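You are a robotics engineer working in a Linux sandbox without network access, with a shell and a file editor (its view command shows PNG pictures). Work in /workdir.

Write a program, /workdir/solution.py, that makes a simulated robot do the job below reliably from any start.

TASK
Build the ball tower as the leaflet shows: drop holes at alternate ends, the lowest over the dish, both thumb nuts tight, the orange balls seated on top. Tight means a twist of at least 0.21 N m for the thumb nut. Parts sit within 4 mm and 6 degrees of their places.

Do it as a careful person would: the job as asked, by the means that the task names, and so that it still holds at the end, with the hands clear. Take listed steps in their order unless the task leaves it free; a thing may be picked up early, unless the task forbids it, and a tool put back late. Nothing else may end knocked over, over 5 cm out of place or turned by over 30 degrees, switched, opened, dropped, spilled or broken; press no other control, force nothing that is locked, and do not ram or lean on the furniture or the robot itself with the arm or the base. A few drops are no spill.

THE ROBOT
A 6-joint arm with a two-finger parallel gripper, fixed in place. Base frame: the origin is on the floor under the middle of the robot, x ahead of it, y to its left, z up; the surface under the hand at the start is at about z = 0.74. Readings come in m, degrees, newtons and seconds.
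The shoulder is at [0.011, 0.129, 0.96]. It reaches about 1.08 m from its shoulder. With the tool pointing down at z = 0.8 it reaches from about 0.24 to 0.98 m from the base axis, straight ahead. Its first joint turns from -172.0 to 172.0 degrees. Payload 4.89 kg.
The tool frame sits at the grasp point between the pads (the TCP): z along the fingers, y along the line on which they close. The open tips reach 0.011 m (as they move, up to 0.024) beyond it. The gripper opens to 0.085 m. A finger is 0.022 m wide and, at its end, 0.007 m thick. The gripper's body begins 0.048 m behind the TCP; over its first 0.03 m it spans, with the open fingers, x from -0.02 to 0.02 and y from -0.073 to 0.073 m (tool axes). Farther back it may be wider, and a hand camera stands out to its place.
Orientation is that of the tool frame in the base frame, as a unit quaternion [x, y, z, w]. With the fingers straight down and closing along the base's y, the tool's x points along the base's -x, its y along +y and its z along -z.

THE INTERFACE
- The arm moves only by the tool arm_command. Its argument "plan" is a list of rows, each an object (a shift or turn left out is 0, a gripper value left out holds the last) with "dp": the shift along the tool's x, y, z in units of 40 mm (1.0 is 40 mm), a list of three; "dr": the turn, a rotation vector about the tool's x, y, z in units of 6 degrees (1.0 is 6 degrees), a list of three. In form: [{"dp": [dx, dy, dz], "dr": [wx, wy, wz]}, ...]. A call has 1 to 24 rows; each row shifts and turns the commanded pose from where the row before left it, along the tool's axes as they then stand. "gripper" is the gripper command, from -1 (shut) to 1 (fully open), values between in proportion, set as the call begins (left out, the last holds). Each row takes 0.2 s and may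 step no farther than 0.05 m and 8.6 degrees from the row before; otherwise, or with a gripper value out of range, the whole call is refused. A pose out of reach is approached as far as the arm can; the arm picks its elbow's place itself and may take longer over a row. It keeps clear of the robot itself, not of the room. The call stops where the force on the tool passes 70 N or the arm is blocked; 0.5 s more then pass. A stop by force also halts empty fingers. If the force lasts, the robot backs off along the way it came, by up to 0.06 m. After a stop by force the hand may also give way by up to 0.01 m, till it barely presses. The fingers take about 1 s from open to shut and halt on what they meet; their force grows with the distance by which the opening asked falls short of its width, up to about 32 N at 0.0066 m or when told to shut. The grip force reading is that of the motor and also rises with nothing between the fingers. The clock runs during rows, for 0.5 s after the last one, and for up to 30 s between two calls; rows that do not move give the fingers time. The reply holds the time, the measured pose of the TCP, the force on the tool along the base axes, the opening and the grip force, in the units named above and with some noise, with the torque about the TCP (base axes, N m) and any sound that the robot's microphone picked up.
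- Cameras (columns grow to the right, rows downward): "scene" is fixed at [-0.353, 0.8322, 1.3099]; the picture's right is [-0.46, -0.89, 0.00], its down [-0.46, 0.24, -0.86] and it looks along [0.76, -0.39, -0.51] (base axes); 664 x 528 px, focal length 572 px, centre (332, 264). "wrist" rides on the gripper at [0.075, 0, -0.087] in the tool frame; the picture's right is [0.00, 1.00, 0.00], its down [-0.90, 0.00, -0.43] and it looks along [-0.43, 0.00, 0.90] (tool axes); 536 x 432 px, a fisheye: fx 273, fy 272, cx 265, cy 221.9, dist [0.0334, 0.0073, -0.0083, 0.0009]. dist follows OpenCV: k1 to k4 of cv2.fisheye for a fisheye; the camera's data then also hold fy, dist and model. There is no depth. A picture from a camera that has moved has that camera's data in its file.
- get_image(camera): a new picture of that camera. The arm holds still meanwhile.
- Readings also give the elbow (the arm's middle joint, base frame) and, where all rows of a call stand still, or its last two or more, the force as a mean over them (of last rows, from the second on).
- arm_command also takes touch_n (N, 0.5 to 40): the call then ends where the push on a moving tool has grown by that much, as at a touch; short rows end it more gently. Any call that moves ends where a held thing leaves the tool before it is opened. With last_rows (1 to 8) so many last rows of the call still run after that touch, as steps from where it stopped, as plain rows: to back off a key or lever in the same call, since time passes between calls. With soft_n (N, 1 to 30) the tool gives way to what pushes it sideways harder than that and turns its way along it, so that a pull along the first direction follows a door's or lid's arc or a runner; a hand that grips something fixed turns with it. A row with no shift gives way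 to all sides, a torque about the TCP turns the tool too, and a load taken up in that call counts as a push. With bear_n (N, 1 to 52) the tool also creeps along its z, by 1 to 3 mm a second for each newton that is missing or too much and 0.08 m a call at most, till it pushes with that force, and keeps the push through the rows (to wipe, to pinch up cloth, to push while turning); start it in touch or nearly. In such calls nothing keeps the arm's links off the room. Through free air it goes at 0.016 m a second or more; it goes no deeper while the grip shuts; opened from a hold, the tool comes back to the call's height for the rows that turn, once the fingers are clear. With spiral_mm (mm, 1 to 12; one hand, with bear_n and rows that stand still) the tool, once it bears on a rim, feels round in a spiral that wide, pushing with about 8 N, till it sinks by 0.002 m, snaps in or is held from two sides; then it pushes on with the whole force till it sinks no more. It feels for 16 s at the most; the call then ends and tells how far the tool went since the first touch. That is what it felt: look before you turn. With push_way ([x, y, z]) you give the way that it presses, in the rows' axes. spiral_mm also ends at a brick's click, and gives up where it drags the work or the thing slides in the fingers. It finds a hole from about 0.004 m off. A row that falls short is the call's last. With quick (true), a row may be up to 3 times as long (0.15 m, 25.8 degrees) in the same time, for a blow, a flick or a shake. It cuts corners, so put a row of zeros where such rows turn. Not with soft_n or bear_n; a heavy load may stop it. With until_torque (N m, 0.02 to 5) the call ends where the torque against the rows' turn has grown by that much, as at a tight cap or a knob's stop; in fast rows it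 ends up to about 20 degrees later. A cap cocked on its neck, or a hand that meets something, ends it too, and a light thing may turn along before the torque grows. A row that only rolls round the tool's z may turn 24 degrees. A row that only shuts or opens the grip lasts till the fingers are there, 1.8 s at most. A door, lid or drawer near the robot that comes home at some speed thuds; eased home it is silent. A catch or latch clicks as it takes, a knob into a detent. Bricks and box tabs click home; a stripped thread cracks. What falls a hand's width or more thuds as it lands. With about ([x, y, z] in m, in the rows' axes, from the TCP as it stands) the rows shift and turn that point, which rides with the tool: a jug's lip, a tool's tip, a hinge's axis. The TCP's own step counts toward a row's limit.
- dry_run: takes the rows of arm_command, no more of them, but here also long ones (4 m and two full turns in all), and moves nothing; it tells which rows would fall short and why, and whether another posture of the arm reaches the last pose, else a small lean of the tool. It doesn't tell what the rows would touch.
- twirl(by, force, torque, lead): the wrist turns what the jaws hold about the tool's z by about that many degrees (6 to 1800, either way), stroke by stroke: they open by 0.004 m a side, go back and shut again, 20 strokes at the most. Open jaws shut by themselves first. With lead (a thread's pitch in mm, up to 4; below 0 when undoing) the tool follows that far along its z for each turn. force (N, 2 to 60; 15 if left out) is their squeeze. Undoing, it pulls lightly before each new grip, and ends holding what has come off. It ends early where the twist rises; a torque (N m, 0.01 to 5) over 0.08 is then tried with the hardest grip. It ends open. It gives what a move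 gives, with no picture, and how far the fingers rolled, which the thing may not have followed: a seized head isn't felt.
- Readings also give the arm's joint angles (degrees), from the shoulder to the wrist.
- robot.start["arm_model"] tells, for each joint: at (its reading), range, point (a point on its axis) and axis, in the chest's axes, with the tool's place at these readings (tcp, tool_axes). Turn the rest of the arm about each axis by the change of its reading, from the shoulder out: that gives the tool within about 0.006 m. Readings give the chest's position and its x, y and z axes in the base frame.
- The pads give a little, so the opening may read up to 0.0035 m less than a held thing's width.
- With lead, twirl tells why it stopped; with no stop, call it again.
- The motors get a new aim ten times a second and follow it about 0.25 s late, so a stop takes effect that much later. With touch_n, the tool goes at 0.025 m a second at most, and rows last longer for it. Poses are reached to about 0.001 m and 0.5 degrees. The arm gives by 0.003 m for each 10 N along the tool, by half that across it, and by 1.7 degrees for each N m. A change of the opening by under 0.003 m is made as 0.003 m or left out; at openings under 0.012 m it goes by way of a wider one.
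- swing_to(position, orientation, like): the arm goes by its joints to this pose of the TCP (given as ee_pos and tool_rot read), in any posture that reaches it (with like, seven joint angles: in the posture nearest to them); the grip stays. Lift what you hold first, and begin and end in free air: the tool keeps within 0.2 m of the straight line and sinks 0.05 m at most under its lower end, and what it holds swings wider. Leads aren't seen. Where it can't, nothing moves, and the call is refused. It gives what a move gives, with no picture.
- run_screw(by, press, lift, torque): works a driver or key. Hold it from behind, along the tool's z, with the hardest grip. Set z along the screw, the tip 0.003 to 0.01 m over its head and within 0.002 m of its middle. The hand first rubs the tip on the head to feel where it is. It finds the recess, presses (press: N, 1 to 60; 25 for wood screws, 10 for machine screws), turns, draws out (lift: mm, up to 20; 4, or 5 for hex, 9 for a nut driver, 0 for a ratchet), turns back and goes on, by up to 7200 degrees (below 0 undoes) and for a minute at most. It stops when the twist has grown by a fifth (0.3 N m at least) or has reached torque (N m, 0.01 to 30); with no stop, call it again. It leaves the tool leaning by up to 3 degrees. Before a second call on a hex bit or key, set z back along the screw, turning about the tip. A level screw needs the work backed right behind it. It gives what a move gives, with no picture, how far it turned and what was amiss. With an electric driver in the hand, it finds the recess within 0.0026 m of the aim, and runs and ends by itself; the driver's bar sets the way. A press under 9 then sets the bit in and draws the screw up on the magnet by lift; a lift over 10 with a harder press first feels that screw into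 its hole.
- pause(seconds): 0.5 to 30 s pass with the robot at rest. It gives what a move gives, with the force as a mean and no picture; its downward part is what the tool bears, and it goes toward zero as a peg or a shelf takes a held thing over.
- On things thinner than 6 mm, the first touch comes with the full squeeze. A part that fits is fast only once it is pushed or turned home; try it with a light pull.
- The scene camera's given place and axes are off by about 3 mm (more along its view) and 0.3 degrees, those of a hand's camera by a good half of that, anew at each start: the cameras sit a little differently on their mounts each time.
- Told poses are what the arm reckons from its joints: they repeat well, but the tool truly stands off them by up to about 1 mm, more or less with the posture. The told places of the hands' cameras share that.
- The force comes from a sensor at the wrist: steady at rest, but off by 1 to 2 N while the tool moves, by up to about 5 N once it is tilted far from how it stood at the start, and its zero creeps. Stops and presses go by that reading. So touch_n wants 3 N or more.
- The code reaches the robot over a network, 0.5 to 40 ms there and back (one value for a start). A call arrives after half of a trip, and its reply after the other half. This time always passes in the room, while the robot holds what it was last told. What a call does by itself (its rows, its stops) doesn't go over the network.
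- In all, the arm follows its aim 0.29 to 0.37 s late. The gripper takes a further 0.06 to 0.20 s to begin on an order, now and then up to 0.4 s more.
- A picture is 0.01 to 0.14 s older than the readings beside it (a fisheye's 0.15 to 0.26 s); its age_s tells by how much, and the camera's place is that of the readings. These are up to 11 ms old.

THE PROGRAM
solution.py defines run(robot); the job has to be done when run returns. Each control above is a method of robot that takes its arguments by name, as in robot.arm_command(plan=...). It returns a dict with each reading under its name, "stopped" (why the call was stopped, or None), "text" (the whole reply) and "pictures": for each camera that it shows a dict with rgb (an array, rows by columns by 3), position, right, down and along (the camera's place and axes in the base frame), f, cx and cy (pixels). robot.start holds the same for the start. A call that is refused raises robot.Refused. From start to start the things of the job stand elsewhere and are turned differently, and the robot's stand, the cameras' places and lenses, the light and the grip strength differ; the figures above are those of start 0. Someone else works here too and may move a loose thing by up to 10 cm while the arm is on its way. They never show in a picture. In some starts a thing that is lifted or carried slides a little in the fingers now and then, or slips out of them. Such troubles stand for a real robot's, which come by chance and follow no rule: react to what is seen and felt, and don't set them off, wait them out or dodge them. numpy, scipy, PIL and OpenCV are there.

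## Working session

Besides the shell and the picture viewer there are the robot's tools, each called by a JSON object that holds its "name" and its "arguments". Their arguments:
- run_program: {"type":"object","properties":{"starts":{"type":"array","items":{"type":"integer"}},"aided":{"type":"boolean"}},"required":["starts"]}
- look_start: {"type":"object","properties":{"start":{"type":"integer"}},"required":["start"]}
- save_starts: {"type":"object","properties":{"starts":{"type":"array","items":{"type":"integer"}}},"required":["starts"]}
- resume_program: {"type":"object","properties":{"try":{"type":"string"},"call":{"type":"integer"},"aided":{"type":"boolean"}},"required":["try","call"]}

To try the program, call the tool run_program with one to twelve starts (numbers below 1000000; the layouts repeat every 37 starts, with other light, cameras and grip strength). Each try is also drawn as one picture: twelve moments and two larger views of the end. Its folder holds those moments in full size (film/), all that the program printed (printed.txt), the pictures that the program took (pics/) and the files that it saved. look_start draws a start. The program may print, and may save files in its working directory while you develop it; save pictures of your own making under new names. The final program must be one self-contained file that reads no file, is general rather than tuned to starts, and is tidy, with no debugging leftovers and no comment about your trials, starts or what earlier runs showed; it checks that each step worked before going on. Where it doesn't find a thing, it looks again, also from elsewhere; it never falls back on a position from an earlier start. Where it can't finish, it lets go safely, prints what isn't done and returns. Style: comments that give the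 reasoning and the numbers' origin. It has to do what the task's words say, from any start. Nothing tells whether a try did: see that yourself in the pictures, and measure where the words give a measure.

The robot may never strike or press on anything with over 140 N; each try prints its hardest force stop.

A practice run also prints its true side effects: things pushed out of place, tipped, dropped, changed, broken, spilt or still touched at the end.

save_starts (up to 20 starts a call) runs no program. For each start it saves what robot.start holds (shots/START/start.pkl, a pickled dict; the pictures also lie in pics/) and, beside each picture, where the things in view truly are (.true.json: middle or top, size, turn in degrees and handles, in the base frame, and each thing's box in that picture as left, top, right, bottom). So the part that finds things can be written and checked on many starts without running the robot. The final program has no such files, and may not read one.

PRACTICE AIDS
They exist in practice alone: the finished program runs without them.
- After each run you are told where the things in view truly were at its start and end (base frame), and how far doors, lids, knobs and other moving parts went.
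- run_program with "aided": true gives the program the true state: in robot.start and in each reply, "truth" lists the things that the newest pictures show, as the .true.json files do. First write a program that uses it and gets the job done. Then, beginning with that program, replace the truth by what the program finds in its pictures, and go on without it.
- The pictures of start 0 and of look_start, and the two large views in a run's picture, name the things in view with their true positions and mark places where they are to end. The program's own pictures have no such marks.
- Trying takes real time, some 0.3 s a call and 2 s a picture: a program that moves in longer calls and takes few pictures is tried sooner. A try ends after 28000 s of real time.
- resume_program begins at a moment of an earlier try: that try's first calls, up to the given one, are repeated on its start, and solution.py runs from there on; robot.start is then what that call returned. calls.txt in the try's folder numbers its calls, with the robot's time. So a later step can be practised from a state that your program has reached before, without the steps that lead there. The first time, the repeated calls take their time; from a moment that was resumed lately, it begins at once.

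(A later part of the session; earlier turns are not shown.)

View /workdir/v/a.png

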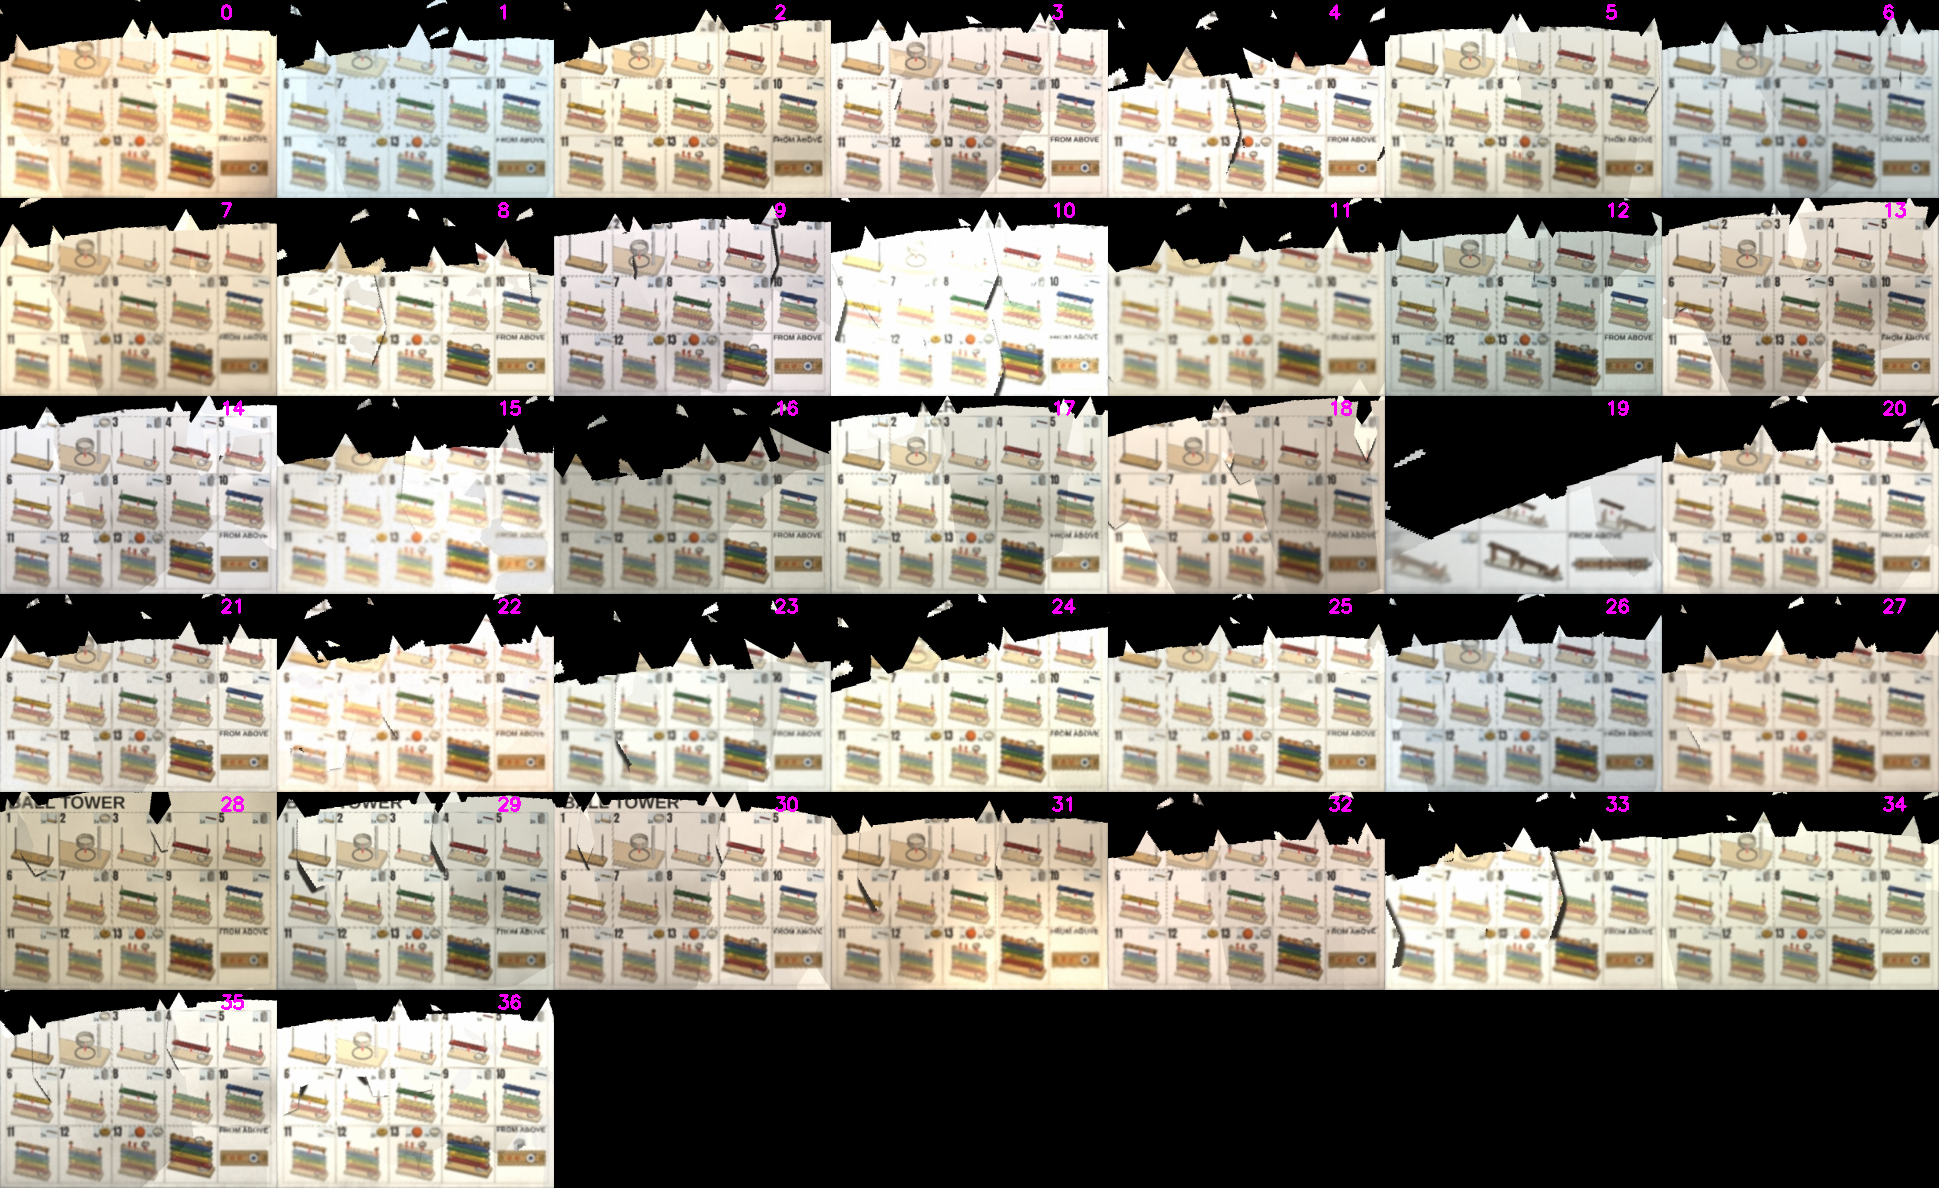

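View /workdir/v/leaf54.png

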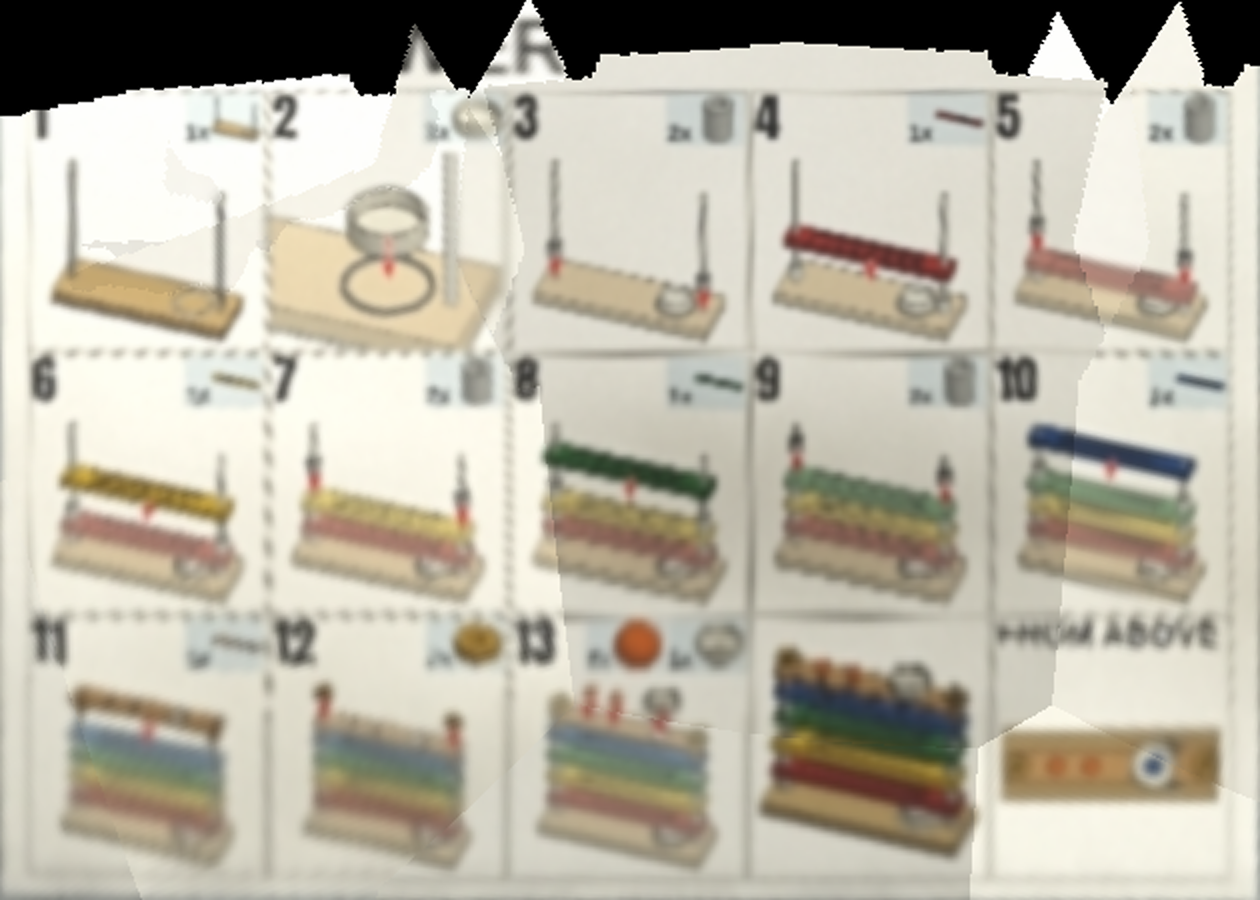

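```bash
cd /workdir && wc -l src/*.py solution.py && cat t/r1.py && ls runs | tail -12 && cat build.sh final.sh
```

```text
   104 src/a_head.py
   259 src/b_arm.py
   524 src/c_vision.py
   284 src/d_find.py
   251 src/e_bench.py
   359 src/f_work.py
   376 src/g_build.py
    12 src/z_run.py
  2215 solution.py
  4384 total
"""regression: the survey's last find on all saved surveys"""
import sys,time,os; sys.path.insert(0,'/workdir')
from off import *
def data(key):
    if isinstance(key,int): V,F=survey_data(key); return V,[p for p in F if p.kind=='base'][0],key
    n=int(re.search(r'survey.*v(\d+)',open(f'runs/{key}/printed.txt').read()).group(1))+1
    V=[runview(key,i) for i in range(n)]; last=runview(key,n)
    for v in V: v.mount=last.mount
    return V,last.base,int(key.split('start')[1])
import re
def keys(): return sorted(allsurveys())+[f.split('/')[1] for f in sorted(glob.glob('runs/0[4-9]*/printed.txt')) if re.search(r'^survey.*v\d+',open(f).read(),re.M) and os.path.exists(f.replace('printed.txt','view020.pkl'))]
if __name__=='__main__':
    K=keys()[int(sys.argv[1])::2] if sys.argv[1] in '01' else [int(a) if a.isdigit() else a for a in sys.argv[1:]]
    for key in K:
        V,base,s=data(key); t=time.time(); W={**KIT,'base':0,'leaflet':2,'board':1}; F=find(W,V,[base])
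        miss={k:n-sum(p.kind==k for p in F) for k,n in W.items() if n!=sum(p.kind==k for p in F)}
        rep=report(s,F).split(); print(key,'%.0fs'%(time.time()-t),miss or '',*[r for r in rep if '?' in r and 'bal' not in r or '!' in r or int(re.search(r'\d+',r).group())<60],end=' | ',flush=True)
046_start71
047_start0
048_start39
049_start44
050_start13
050_start51
050_start52
050_start54
050_start55
050_start56
050_start57
050_start58
#!/bin/bash
# usage: build.sh tail.py  -> solution.py = src/*.py + tail
cd /workdir; cat src/[a-y]_*.py > bt.py; cat bt.py "$@" > solution.py; python3 -m py_compile solution.py
#!/bin/bash
# the finished program: the sources without the say() lines
cd /workdir; cat src/[a-z]_*.py | grep -v '^ *say(self' > solution.py; python3 -m py_compile solution.py && python3 -m pyflakes solution.py; grep -n 'say(' solution.py; wc -l solution.py
```

```bash
cd /workdir && python3 t/r1.py 56 050_start56
```

```text
56 11s  | 050_start56 11s  | 
```

```bash
cd /workdir && cat src/a_head.py src/b_arm.py
```

```text
"""Builds the ball tower of the leaflet with one arm and its wrist camera."""
import copy
import itertools

import cv2
import numpy as np
from scipy import ndimage
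from scipy.linalg import block_diag
from scipy.spatial.transform import Rotation

# Lengths are in metres and angles in degrees, in the robot's base frame.
# The kit's sizes were measured in rectified close-ups from the wrist camera.
TABLE = 0.74
# Flat-sided things: length, width and height. The leaflet's are those of its sloping face.
BOXES = {"base": (0.249, 0.079, 0.022), "ramp": (0.240, 0.034, 0.015), "bar": (0.240, 0.036, 0.028),
         "board": (0.190, 0.134, 0.008), "leaflet": (0.420, 0.300, 0.006)}
# Round things: radius and height.
ROUND = {"spacer": (0.009, 0.024), "nut": (0.014, 0.014), "dish": (0.0235, 0.016),
         "funnel": (0.026, 0.028), "ball": (0.0095, 0.019)}
# Half cross-sections: corners (distance from the middle, height), in mm, up the outside and down the inside.
PROFILES = {kind: np.array(corners) / 1000 for kind, corners in {
    "spacer": [(4.4, 0), (9, 0), (9, 24), (4.4, 24)],
    "nut": [(4.4, 0), (7.4, 0), (7.4, 6), (14, 6), (14, 14), (4.4, 14)],
    "dish": [(0, 0), (23.5, 0), (23.5, 16), (21, 16), (21, 2.5), (0, 2.5)],
    "funnel": [(10.4, 0), (13.7, 0), (13.7, 8), (18, 8), (26, 16.5), (26, 28), (23.4, 28), (23.4, 17.5), (10.4, 9)],
    "ball": [(0, 0), (9.5, 9.5), (0, 19)],
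    "ramp": [(17, 0), (17, 15)], "bar": [(9, 0), (18, 20), (18, 28)],
    "base": [(39.5, 0), (39.5, 22)], "board": [(67, 0), (67, 8)]}.items()}
# The tilts at which these cross-sections can come to rest after a fall.
TILTS = {"spacer": (0, 90), "nut": (0, 42, 90, 180), "dish": (0, 90, 180), "funnel": (0, 53, 90, 180), "ball": (0,),
         "ramp": (0, 90, -90, 180), "bar": (0, 66, -66, 90, -90, 180)}
ROD_X, ROD_RADIUS, ROD_TOP = 0.108, 0.004, TABLE + 0.223
PITCH = 1.25                        # of an M8 thread, in mm
THREAD_START = ROD_TOP - 0.011      # a nut slides on till its underside is here
THREAD_END = ROD_TOP - 0.0175       # here the rods grow thicker by a small step
DROP_X = 0.068                      # of the ring on the base, and of a ramp's drop hole
FUNNEL_X, SEATS_X = 0.050, (-0.022, -0.062)
BAR_PLATE, LEAFLET_SLOPE = 0.008, 60.0
# The ramps from the bottom up, as in the leaflet, with their hues.
RAMPS = {"red": 2, "yellow": 46, "green": 130, "blue": 218}

KIT = {"base": 1, "ramp": 4, "bar": 1, "spacer": 8, "nut": 2, "dish": 1, "funnel": 1, "ball": 2}
OPEN = 0.085                        # the fingers' widest opening
TRAVEL = 1.06                       # TCP height at which a held part clears rods and leaflet
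HOVER = 0.06                        # height from which the hand looks at a part before it takes it
# Arcs to take pictures from (radius, azimuths); the second set is for another look.
SWEEPS = [[(0.55, range(-48, 43, 18)), (0.8, range(39, -40, -13))],
          [(0.4, range(-60, 61, 20)), (0.64, range(54, -55, -12)), (0.82, range(-45, 46, 10))]]
# Where else to feel for a rod, toward the camera's side and along the closing line. Its chamfer takes
# up about 1.3 mm, and wriggling 1 mm more. One picture tells least about the first of these two ways.
SEARCH = np.array([(0, 0), (0, 0), (1, 0), (-1, 0), (2, 0), (-2, 0), (0, 1), (0, -1)]) * 0.0016

UP = np.array([0.0, 0.0, 1.0])


class Failed(Exception):
    """The job cannot go on; the text says why."""


class Mishap(Failed):
    """Something went wrong that a fresh look and another go may mend."""


def turn(vector):
    """Rotation matrix of a rotation vector in degrees."""
    return Rotation.from_rotvec(vector, degrees=True).as_matrix()


def turn_between(a, b):
    """Rotation vector, in degrees and in a's axes, that takes frame a to frame b."""
    return Rotation.from_matrix(a.T @ b).as_rotvec(degrees=True)


def heading(angle):
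    a = np.radians(angle)
    return np.stack([np.cos(a), np.sin(a), 0 * a], -1)


def bearing(vector):
    return np.degrees(np.arctan2(vector[1], vector[0]))


def wrap(angle):
    return (angle + 180) % 360 - 180


def unit(vector):
    return vector / np.maximum(np.linalg.norm(vector, axis=-1, keepdims=True), 1e-12)


def hand_frame(azimuth, lean=0.0, side=0.0):
    """Tool axes with the fingers down and the camera's side toward azimuth.

    side tips the closing line out of the level. A positive lean then tips the hand's
    body about that line, toward the camera's side.
    """
    x = heading(azimuth)
    return np.column_stack([x, np.cross(-UP, x), -UP]) @ turn([side, 0, 0]) @ turn([0, -lean, 0])


def way_up(frames):
    """The steepest way up between the pads. Along it, open fingers pass a thing without touching it."""
    closing = frames[..., 1]
    return unit(UP - closing[..., 2:] * closing)


# --------------------------------------------------------------------------------------
# The arm: kinematics, its bulk, and ways through free air
# --------------------------------------------------------------------------------------

class Kinematics:
    """Closed-form model of the six joints, in the posture that the arm starts in."""

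    def __init__(self, start):
        model = start["arm_model"]
        points = np.array(model["point"]) + start["chest position"]
        tcp = np.array(model["tcp"]) + start["chest position"]
        across = np.array(model["axis"][1])
        tool_z = np.array(model["tool_axes"][2])
        self.origin = points[0]
        # Shoulder, elbow and wrist lie in parallel planes, each offset along "across".
        self.offsets = (points[[1, 3, 5]] - self.origin) @ across
        flat = points - np.outer((points - self.origin) @ across, across)
        self.upper = np.linalg.norm(flat[3] - flat[1])
        self.fore = np.linalg.norm(flat[4] - flat[3])
        self.hand = (tcp - points[5]) @ tool_z
        self.link = np.linalg.norm(tcp - self.hand * tool_z - points[5])
        self.limits = np.array(model["range"])[[0, 1, 3, 4, 5, 6]]
        # Keep off the joints' stops, and off the stretched elbow where the arm tracks badly.
        self.limits += [3, -3]
        self.limits[2, 0] = 8

    def polar(self, point):
        """Distance and bearing of a point from the first joint's axis."""
        offset = np.asarray(point)[:2] - self.origin[:2]
        return np.hypot(*offset), bearing(offset)

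    def at(self, radius, azimuth, height):
        return np.append(self.origin[:2], height) + radius * heading(azimuth)

    def joints(self, points, frames):
        """Joint angles for tool poses (n x 3, n x 3 x 3); rows of NaN where out of reach."""
        points, frames = np.reshape(points, (-1, 3)), np.reshape(frames, (-1, 3, 3))
        x, z = frames[:, :, 0], frames[:, :, 2]
        wrist = points - self.hand * z - self.origin
        with np.errstate(invalid="ignore"):
            yaw = np.arctan2(wrist[:, 1], wrist[:, 0]) - np.arcsin(self.offsets[2] / np.hypot(*wrist.T[:2]))
            radial, across = heading(np.degrees(yaw)), heading(np.degrees(yaw) + 90)
            link = unit(np.cross(z, across))
            end = wrist - self.link * link
            out, up = np.sum(end * radial, 1), end[:, 2]
            elbow = np.arccos((out ** 2 + up ** 2 - self.upper ** 2 - self.fore ** 2) / (2 * self.upper * self.fore))
            shoulder = np.arctan2(out, up) - np.arctan2(self.fore * np.sin(elbow), self.upper + self.fore * np.cos(elbow))
            pitch = shoulder + elbow + np.arctan2(link[:, 2], np.sum(link * radial, 1))
            roll = np.arctan2(np.sum(np.cross(-link, x) * z, 1), -np.sum(link * x, 1))
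            q = np.degrees(np.column_stack([yaw, shoulder, elbow, pitch, np.arccos(np.sum(z * across, 1)), roll]))
            q[~np.all((q >= self.limits[:, 0]) & (q <= self.limits[:, 1]), 1)] = np.nan
        return q

    def chain(self, q):
        """Shoulder, elbow and forearm's end (in the first joint's plane), across, link, TCP, frame."""
        q = np.reshape(q, (-1, 6))
        radial, across = heading(q[:, 0]), heading(q[:, 0] + 90)
        a = np.radians(q)[:, :, None]

        def along(angle):
            return np.sin(angle) * radial + np.cos(angle) * UP

        elbow = self.origin + self.upper * along(a[:, 1])
        end = elbow + self.fore * along(a[:, 1] + a[:, 2])
        link = along(a[:, 1] + a[:, 2] - a[:, 3] + np.pi / 2)
        z = np.cos(a[:, 4]) * across + np.sin(a[:, 4]) * np.cross(across, link)
        x = -np.cos(a[:, 5]) * link - np.sin(a[:, 5]) * np.cross(z, link)
        tcp = end + self.offsets[2] * across + self.link * link + self.hand * z
        return elbow, end, across, link, tcp, np.stack([x, np.cross(z, x), z], -1)

    def pose(self, q):
        return self.chain(q)[-2:]

    def links(self, q):
        """Centres (n x m x 3) and radii of balls that cover the arm down to the flange."""
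        elbow, end, across, link, _, _ = self.chain(q)
        shoulder_off, elbow_off, wrist_off = self.offsets
        balls = [(self.origin + t * (elbow - self.origin) + shoulder_off * across, 0.062) for t in np.linspace(0.5, 1, 6)]
        balls += [(elbow + off * across, 0.066) for off in np.linspace(elbow_off, shoulder_off + 0.03, 4)]
        balls += [(elbow + t * (end - elbow) + elbow_off * across, 0.062) for t in np.linspace(0.1, 1, 10)]
        balls += [(end + off * across, 0.06) for off in (-0.03, 0.04)]
        balls += [(end + off * across, 0.05) for off in (0.085, wrist_off)]
        balls += [(end + wrist_off * across + t * link, 0.05) for t in (-0.025, 0.05, 0.1, 0.12)]
        return np.stack([centre for centre, _ in balls], 1), np.array([radius for _, radius in balls])


def tip_reach(gap):
    """How far the finger tips stand beyond the TCP: they swing on links 57 mm long."""
    return 0.024 - 0.057 + np.sqrt(0.057 ** 2 - (gap / 2 - 0.005) ** 2)


def hand_balls(gap):
    """Balls (x, y, z, radius in the tool frame) that cover the hand at this opening."""
    tip, half = tip_reach(gap), gap / 2
    finger = [(x, half + 0.0035, tip - 0.004, 0.004) for x in (-0.008, -0.003, 0.003, 0.008)]
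    finger += [(x, half + 0.0055, tip - 0.013, 0.006) for x in (-0.006, 0.006)]
    finger += [(x, half + 0.008, tip - 0.025, 0.008) for x in (-0.005, 0.005)]
    finger += [(x, half + 0.014, tip - 0.043, 0.014) for x in (-0.005, 0.005)]
    finger += [(0, half / 2 + 0.035, -0.045, 0.019), (0, 0.052, -0.072, 0.022), (0, 0.02, -0.07, 0.023)]
    body = [(0, 0, z, 0.042) for z in (-0.11, -0.135, -0.16, -0.185, -0.215)] + [(0, 0, -0.242, 0.05)]
    camera = [(0.082, 0, -0.1, 0.028), (0.052, 0, -0.115, 0.018)]
    # Opposite the camera, a box stands out from the body.
    box = [(-0.044, y, z, 0.016) for y in (-0.009, 0.009) for z in (-0.091, -0.105, -0.119)] + [(-0.036, 0, -0.178, 0.011)]
    return np.array(finger + [(x, -y, z, r) for x, y, z, r in finger] + body + camera + box)


class Solid:
    """An obstacle: a box whose outline in its own x-y plane is widened by a radius."""

    def __init__(self, centre, frame, half, radius=0.0):
        self.centre, self.frame = np.asarray(centre, float), frame
        self.half, self.radius = np.asarray(half, float), radius
        self.top = self.centre[2] + np.abs(frame[2]) @ self.half

    def distance(self, points):
        d = np.abs((points - self.centre) @ self.frame) - self.half
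        plan = np.linalg.norm(np.maximum(d[..., :2], 0), axis=-1) + np.minimum(d[..., :2].max(-1), 0) - self.radius
        return np.hypot(np.maximum(plan, 0), np.maximum(d[..., 2], 0)) + np.minimum(np.maximum(plan, d[..., 2]), 0)


def clearance(kin, q, balls, solids):
    """Least distance to the solids, for each row of q, of the hand's balls and of the arm's links."""
    tcp, frames = kin.pose(q)
    hand = tcp[:, None] + np.einsum("nij,mj->nmi", frames, balls[:, :3])
    arm, radii = kin.links(q)
    # Finger tips work right down at the table, so only the bigger balls keep their distance from it.
    hand_gap = np.min(hand[..., 2] - balls[:, 3] - TABLE + 0.05 * (balls[:, 3] < 0.015), 1)
    arm_gap = (arm[..., 2] - radii - TABLE).min(1)
    for solid in solids:
        near = solid.distance(tcp) < (0.16 if solid.top < TABLE + 0.04 else 0.4)
        hand_gap[near] = np.minimum(hand_gap[near], (solid.distance(hand[near]) - balls[:, 3]).min(1))
        if solid.top > TABLE + 0.04:
            arm_gap = np.minimum(arm_gap, (solid.distance(arm) - radii).min(1))
    return hand_gap, arm_gap


def joint_line(a, b, step=1.0):
    """Joint angles evenly from a to b; the wrist joints sweep less room per degree."""
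    count = int(np.max(np.abs(b - a) * [1, 1, 1, 0.5, 0.5, 0.25]) / step) + 2
    return a + np.linspace(0, 1, count)[:, None] * (b - a)


def straight_line(p0, frame0, p1, frame1, step=0.008, turn_step=3.0):
    """Tool poses evenly along a straight line, both ends included."""
    spin = turn_between(frame0, frame1)
    count = int(max(np.linalg.norm(p1 - p0) / step, np.linalg.norm(spin) / turn_step)) + 2
    t = np.linspace(0, 1, count)[:, None]
    return p0 + t * (p1 - p0), frame0 @ turn(t * spin)


def is_clear(kin, path, balls, solids, ends):
    """Whether a path of joint angles keeps off the solids. It may be a piece of the way between two ends."""
    end_gaps = np.minimum(*clearance(kin, ends, balls, solids))
    away = np.linalg.norm(kin.pose(path)[0][:, None] - kin.pose(ends)[0], axis=2)
    # Moving, the arm lags and strays; near the two ends it is slow and may be as close as there.
    wanted = np.minimum(0.02, np.min(np.minimum(end_gaps, 0.012) - 0.004 + 0.08 * away, 1))
    return np.all(np.minimum(*clearance(kin, path, balls, solids)) > wanted)


def level_paths(kin, p0, frame0, p1, frame1):
    """Joint angles along a straight line on which the hand turns about the upright, one way round or the other."""
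    short = wrap(bearing(frame1[:, 1]) - bearing(frame0[:, 1]))
    rest = turn_between(turn(short * UP) @ frame0, frame1)
    for swing in (short, short - np.copysign(360, short)):
        t = np.linspace(0, 1, int(max(np.linalg.norm(p1 - p0) / 0.008, abs(swing) / 3, np.linalg.norm(rest) / 3)) + 2)[:, None]
        path = kin.joints(p0 + t * (p1 - p0), turn(t * swing * UP) @ frame0 @ turn(t * rest))
        if not np.isnan(path).any() and np.abs(np.diff(path, axis=0)).max() < 12:
            yield path


def route(kin, start, goal, balls, solids):
    """Joint angles to pass through from start to goal, or None. Long ways go over the top of things."""
    ends, frames = kin.pose([start, goal])

    def is_free(a, b):
        return is_clear(kin, joint_line(a, b), balls, solids, np.array([start, goal]))

    if (np.hypot(*(ends[0] - ends[1])[:2]) < 0.05 or ends[:, 2].min() > TRAVEL - 0.06) and is_free(start, goal):
        return [goal]

    def ways_up(q, point, frame):
        radius, azimuth = kin.polar(point)
        upright = hand_frame(bearing(np.cross(frame[:, 1], -UP)))
        for back, rise, aside in itertools.product((0, 0.05, 0.1, 0.18, 0.3), (0, 0.06), (0, 8, -8, 16, -16)):
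            for axes in (frame, upright):
                above = kin.joints(kin.at(radius - back, azimuth + aside, TRAVEL + rise), turn([0, 0, aside]) @ axes)[0]
                if not np.isnan(above[0]) and is_free(q, above):
                    yield above

    for count in (1, 12):
        firsts, lasts = (list(itertools.islice(ways_up(*end), count)) for end in zip((start, goal), ends, frames))
        for first, last in itertools.product(firsts, lasts):
            if is_free(first, last):
                return [first] * int(ends[0, 2] < TRAVEL - 0.06 or not is_free(start, last)) + [last, goal]
            points, axes = kin.pose((first + last) / 2)
            middle = kin.joints(kin.at(0.55, kin.polar(points[0])[1], TRAVEL + 0.08), axes)[0]
            if not np.isnan(middle[0]) and is_free(first, middle) and is_free(middle, last):
                return [first, middle, last, goal]
    return None


class Arm:
    """Moves the tool and keeps the latest readings."""

    def __init__(self, robot):
        self.robot, self.kin = robot, Kinematics(robot.start)
        self.note(robot.start)

    def note(self, reply):
        self.reply = reply
        self.p = np.array(reply["ee_pos"])
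        self.frame = Rotation.from_quat(reply["tool_rot"]).as_matrix()
        self.q = np.array(reply["joint angles"])[[0, 1, 3, 4, 5, 6]]
        self.gap, self.stopped = reply["finger_gap"], reply["stopped"]
        self.force = np.array(reply.get("mean force", reply["contact_force"]))
        self.torque = np.array(reply["torque"])
        return reply

    def follow(self, points, frames, still=0, gap=None, **options):
        """One row to each pose in turn, then rows that stand still. False if a call was stopped."""
        rows, p, frame = [], self.p, self.frame
        for point, goal in zip(points, frames):
            rows.append({"dp": list(frame.T @ (point - p) / 0.04), "dr": list(turn_between(frame, goal) / 6)})
            p, frame = point, goal
        rows += [{"dp": [0, 0, 0]}] * still
        if gap is not None:
            options["gripper"] = float(np.clip(2 * gap / OPEN - 1, -1, 1))
        for chunk in np.array_split(np.arange(len(rows)), (len(rows) + 23) // 24):
            self.note(self.robot.arm_command(plan=[rows[i] for i in chunk], **options))
            if self.stopped:
                return False
        return True

    def line(self, point, frame=None, step=0.03, **options):
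        frame = self.frame if frame is None else frame
        points, frames = straight_line(self.p, self.frame, np.asarray(point, float), frame, step, 6.0)
        return self.follow(points[1:], frames[1:], **options)

    def through(self, path, step=0.042, **options):
        """Along a path of joint angles, easing in and out."""
        points, frames = self.kin.pose(path)
        # The model and the arm's own reckoning differ a little; fade that out along the way.
        points += np.linspace(1, 0, len(path))[:, None] * (self.p - points[0])
        turns = Rotation.from_matrix(frames[:-1].transpose(0, 2, 1) @ frames[1:]).magnitude()
        # Sinking at 0.055 m a second, a hand that met a rod's top would stay under 140 N.
        sinking = -np.diff(points[:, 2]) * (points[1:, 2] < TRAVEL - 0.02)
        cost = np.maximum.reduce([np.linalg.norm(np.diff(points, axis=0), axis=1) / step, np.degrees(turns) / 7.2,
                                  np.abs(np.diff(path, axis=0)).max(1) / 9.0, sinking / 0.011])
        done = np.concatenate([[0], np.cumsum(cost + 1e-9)])
        speeds = np.ones(int(done[-1]) + 2)
        speeds[[0, -1]] = 0.5
        marks = np.cumsum(speeds) / speeds.sum() * done[-1]
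        at = [np.column_stack([np.interp(marks, done, column) for column in table.T]) for table in (points, path)]
        return self.follow(at[0], self.kin.pose(at[1])[1], **options)

    def wait(self, rows=3, **options):
        return self.follow([], [], still=rows, **options)
```

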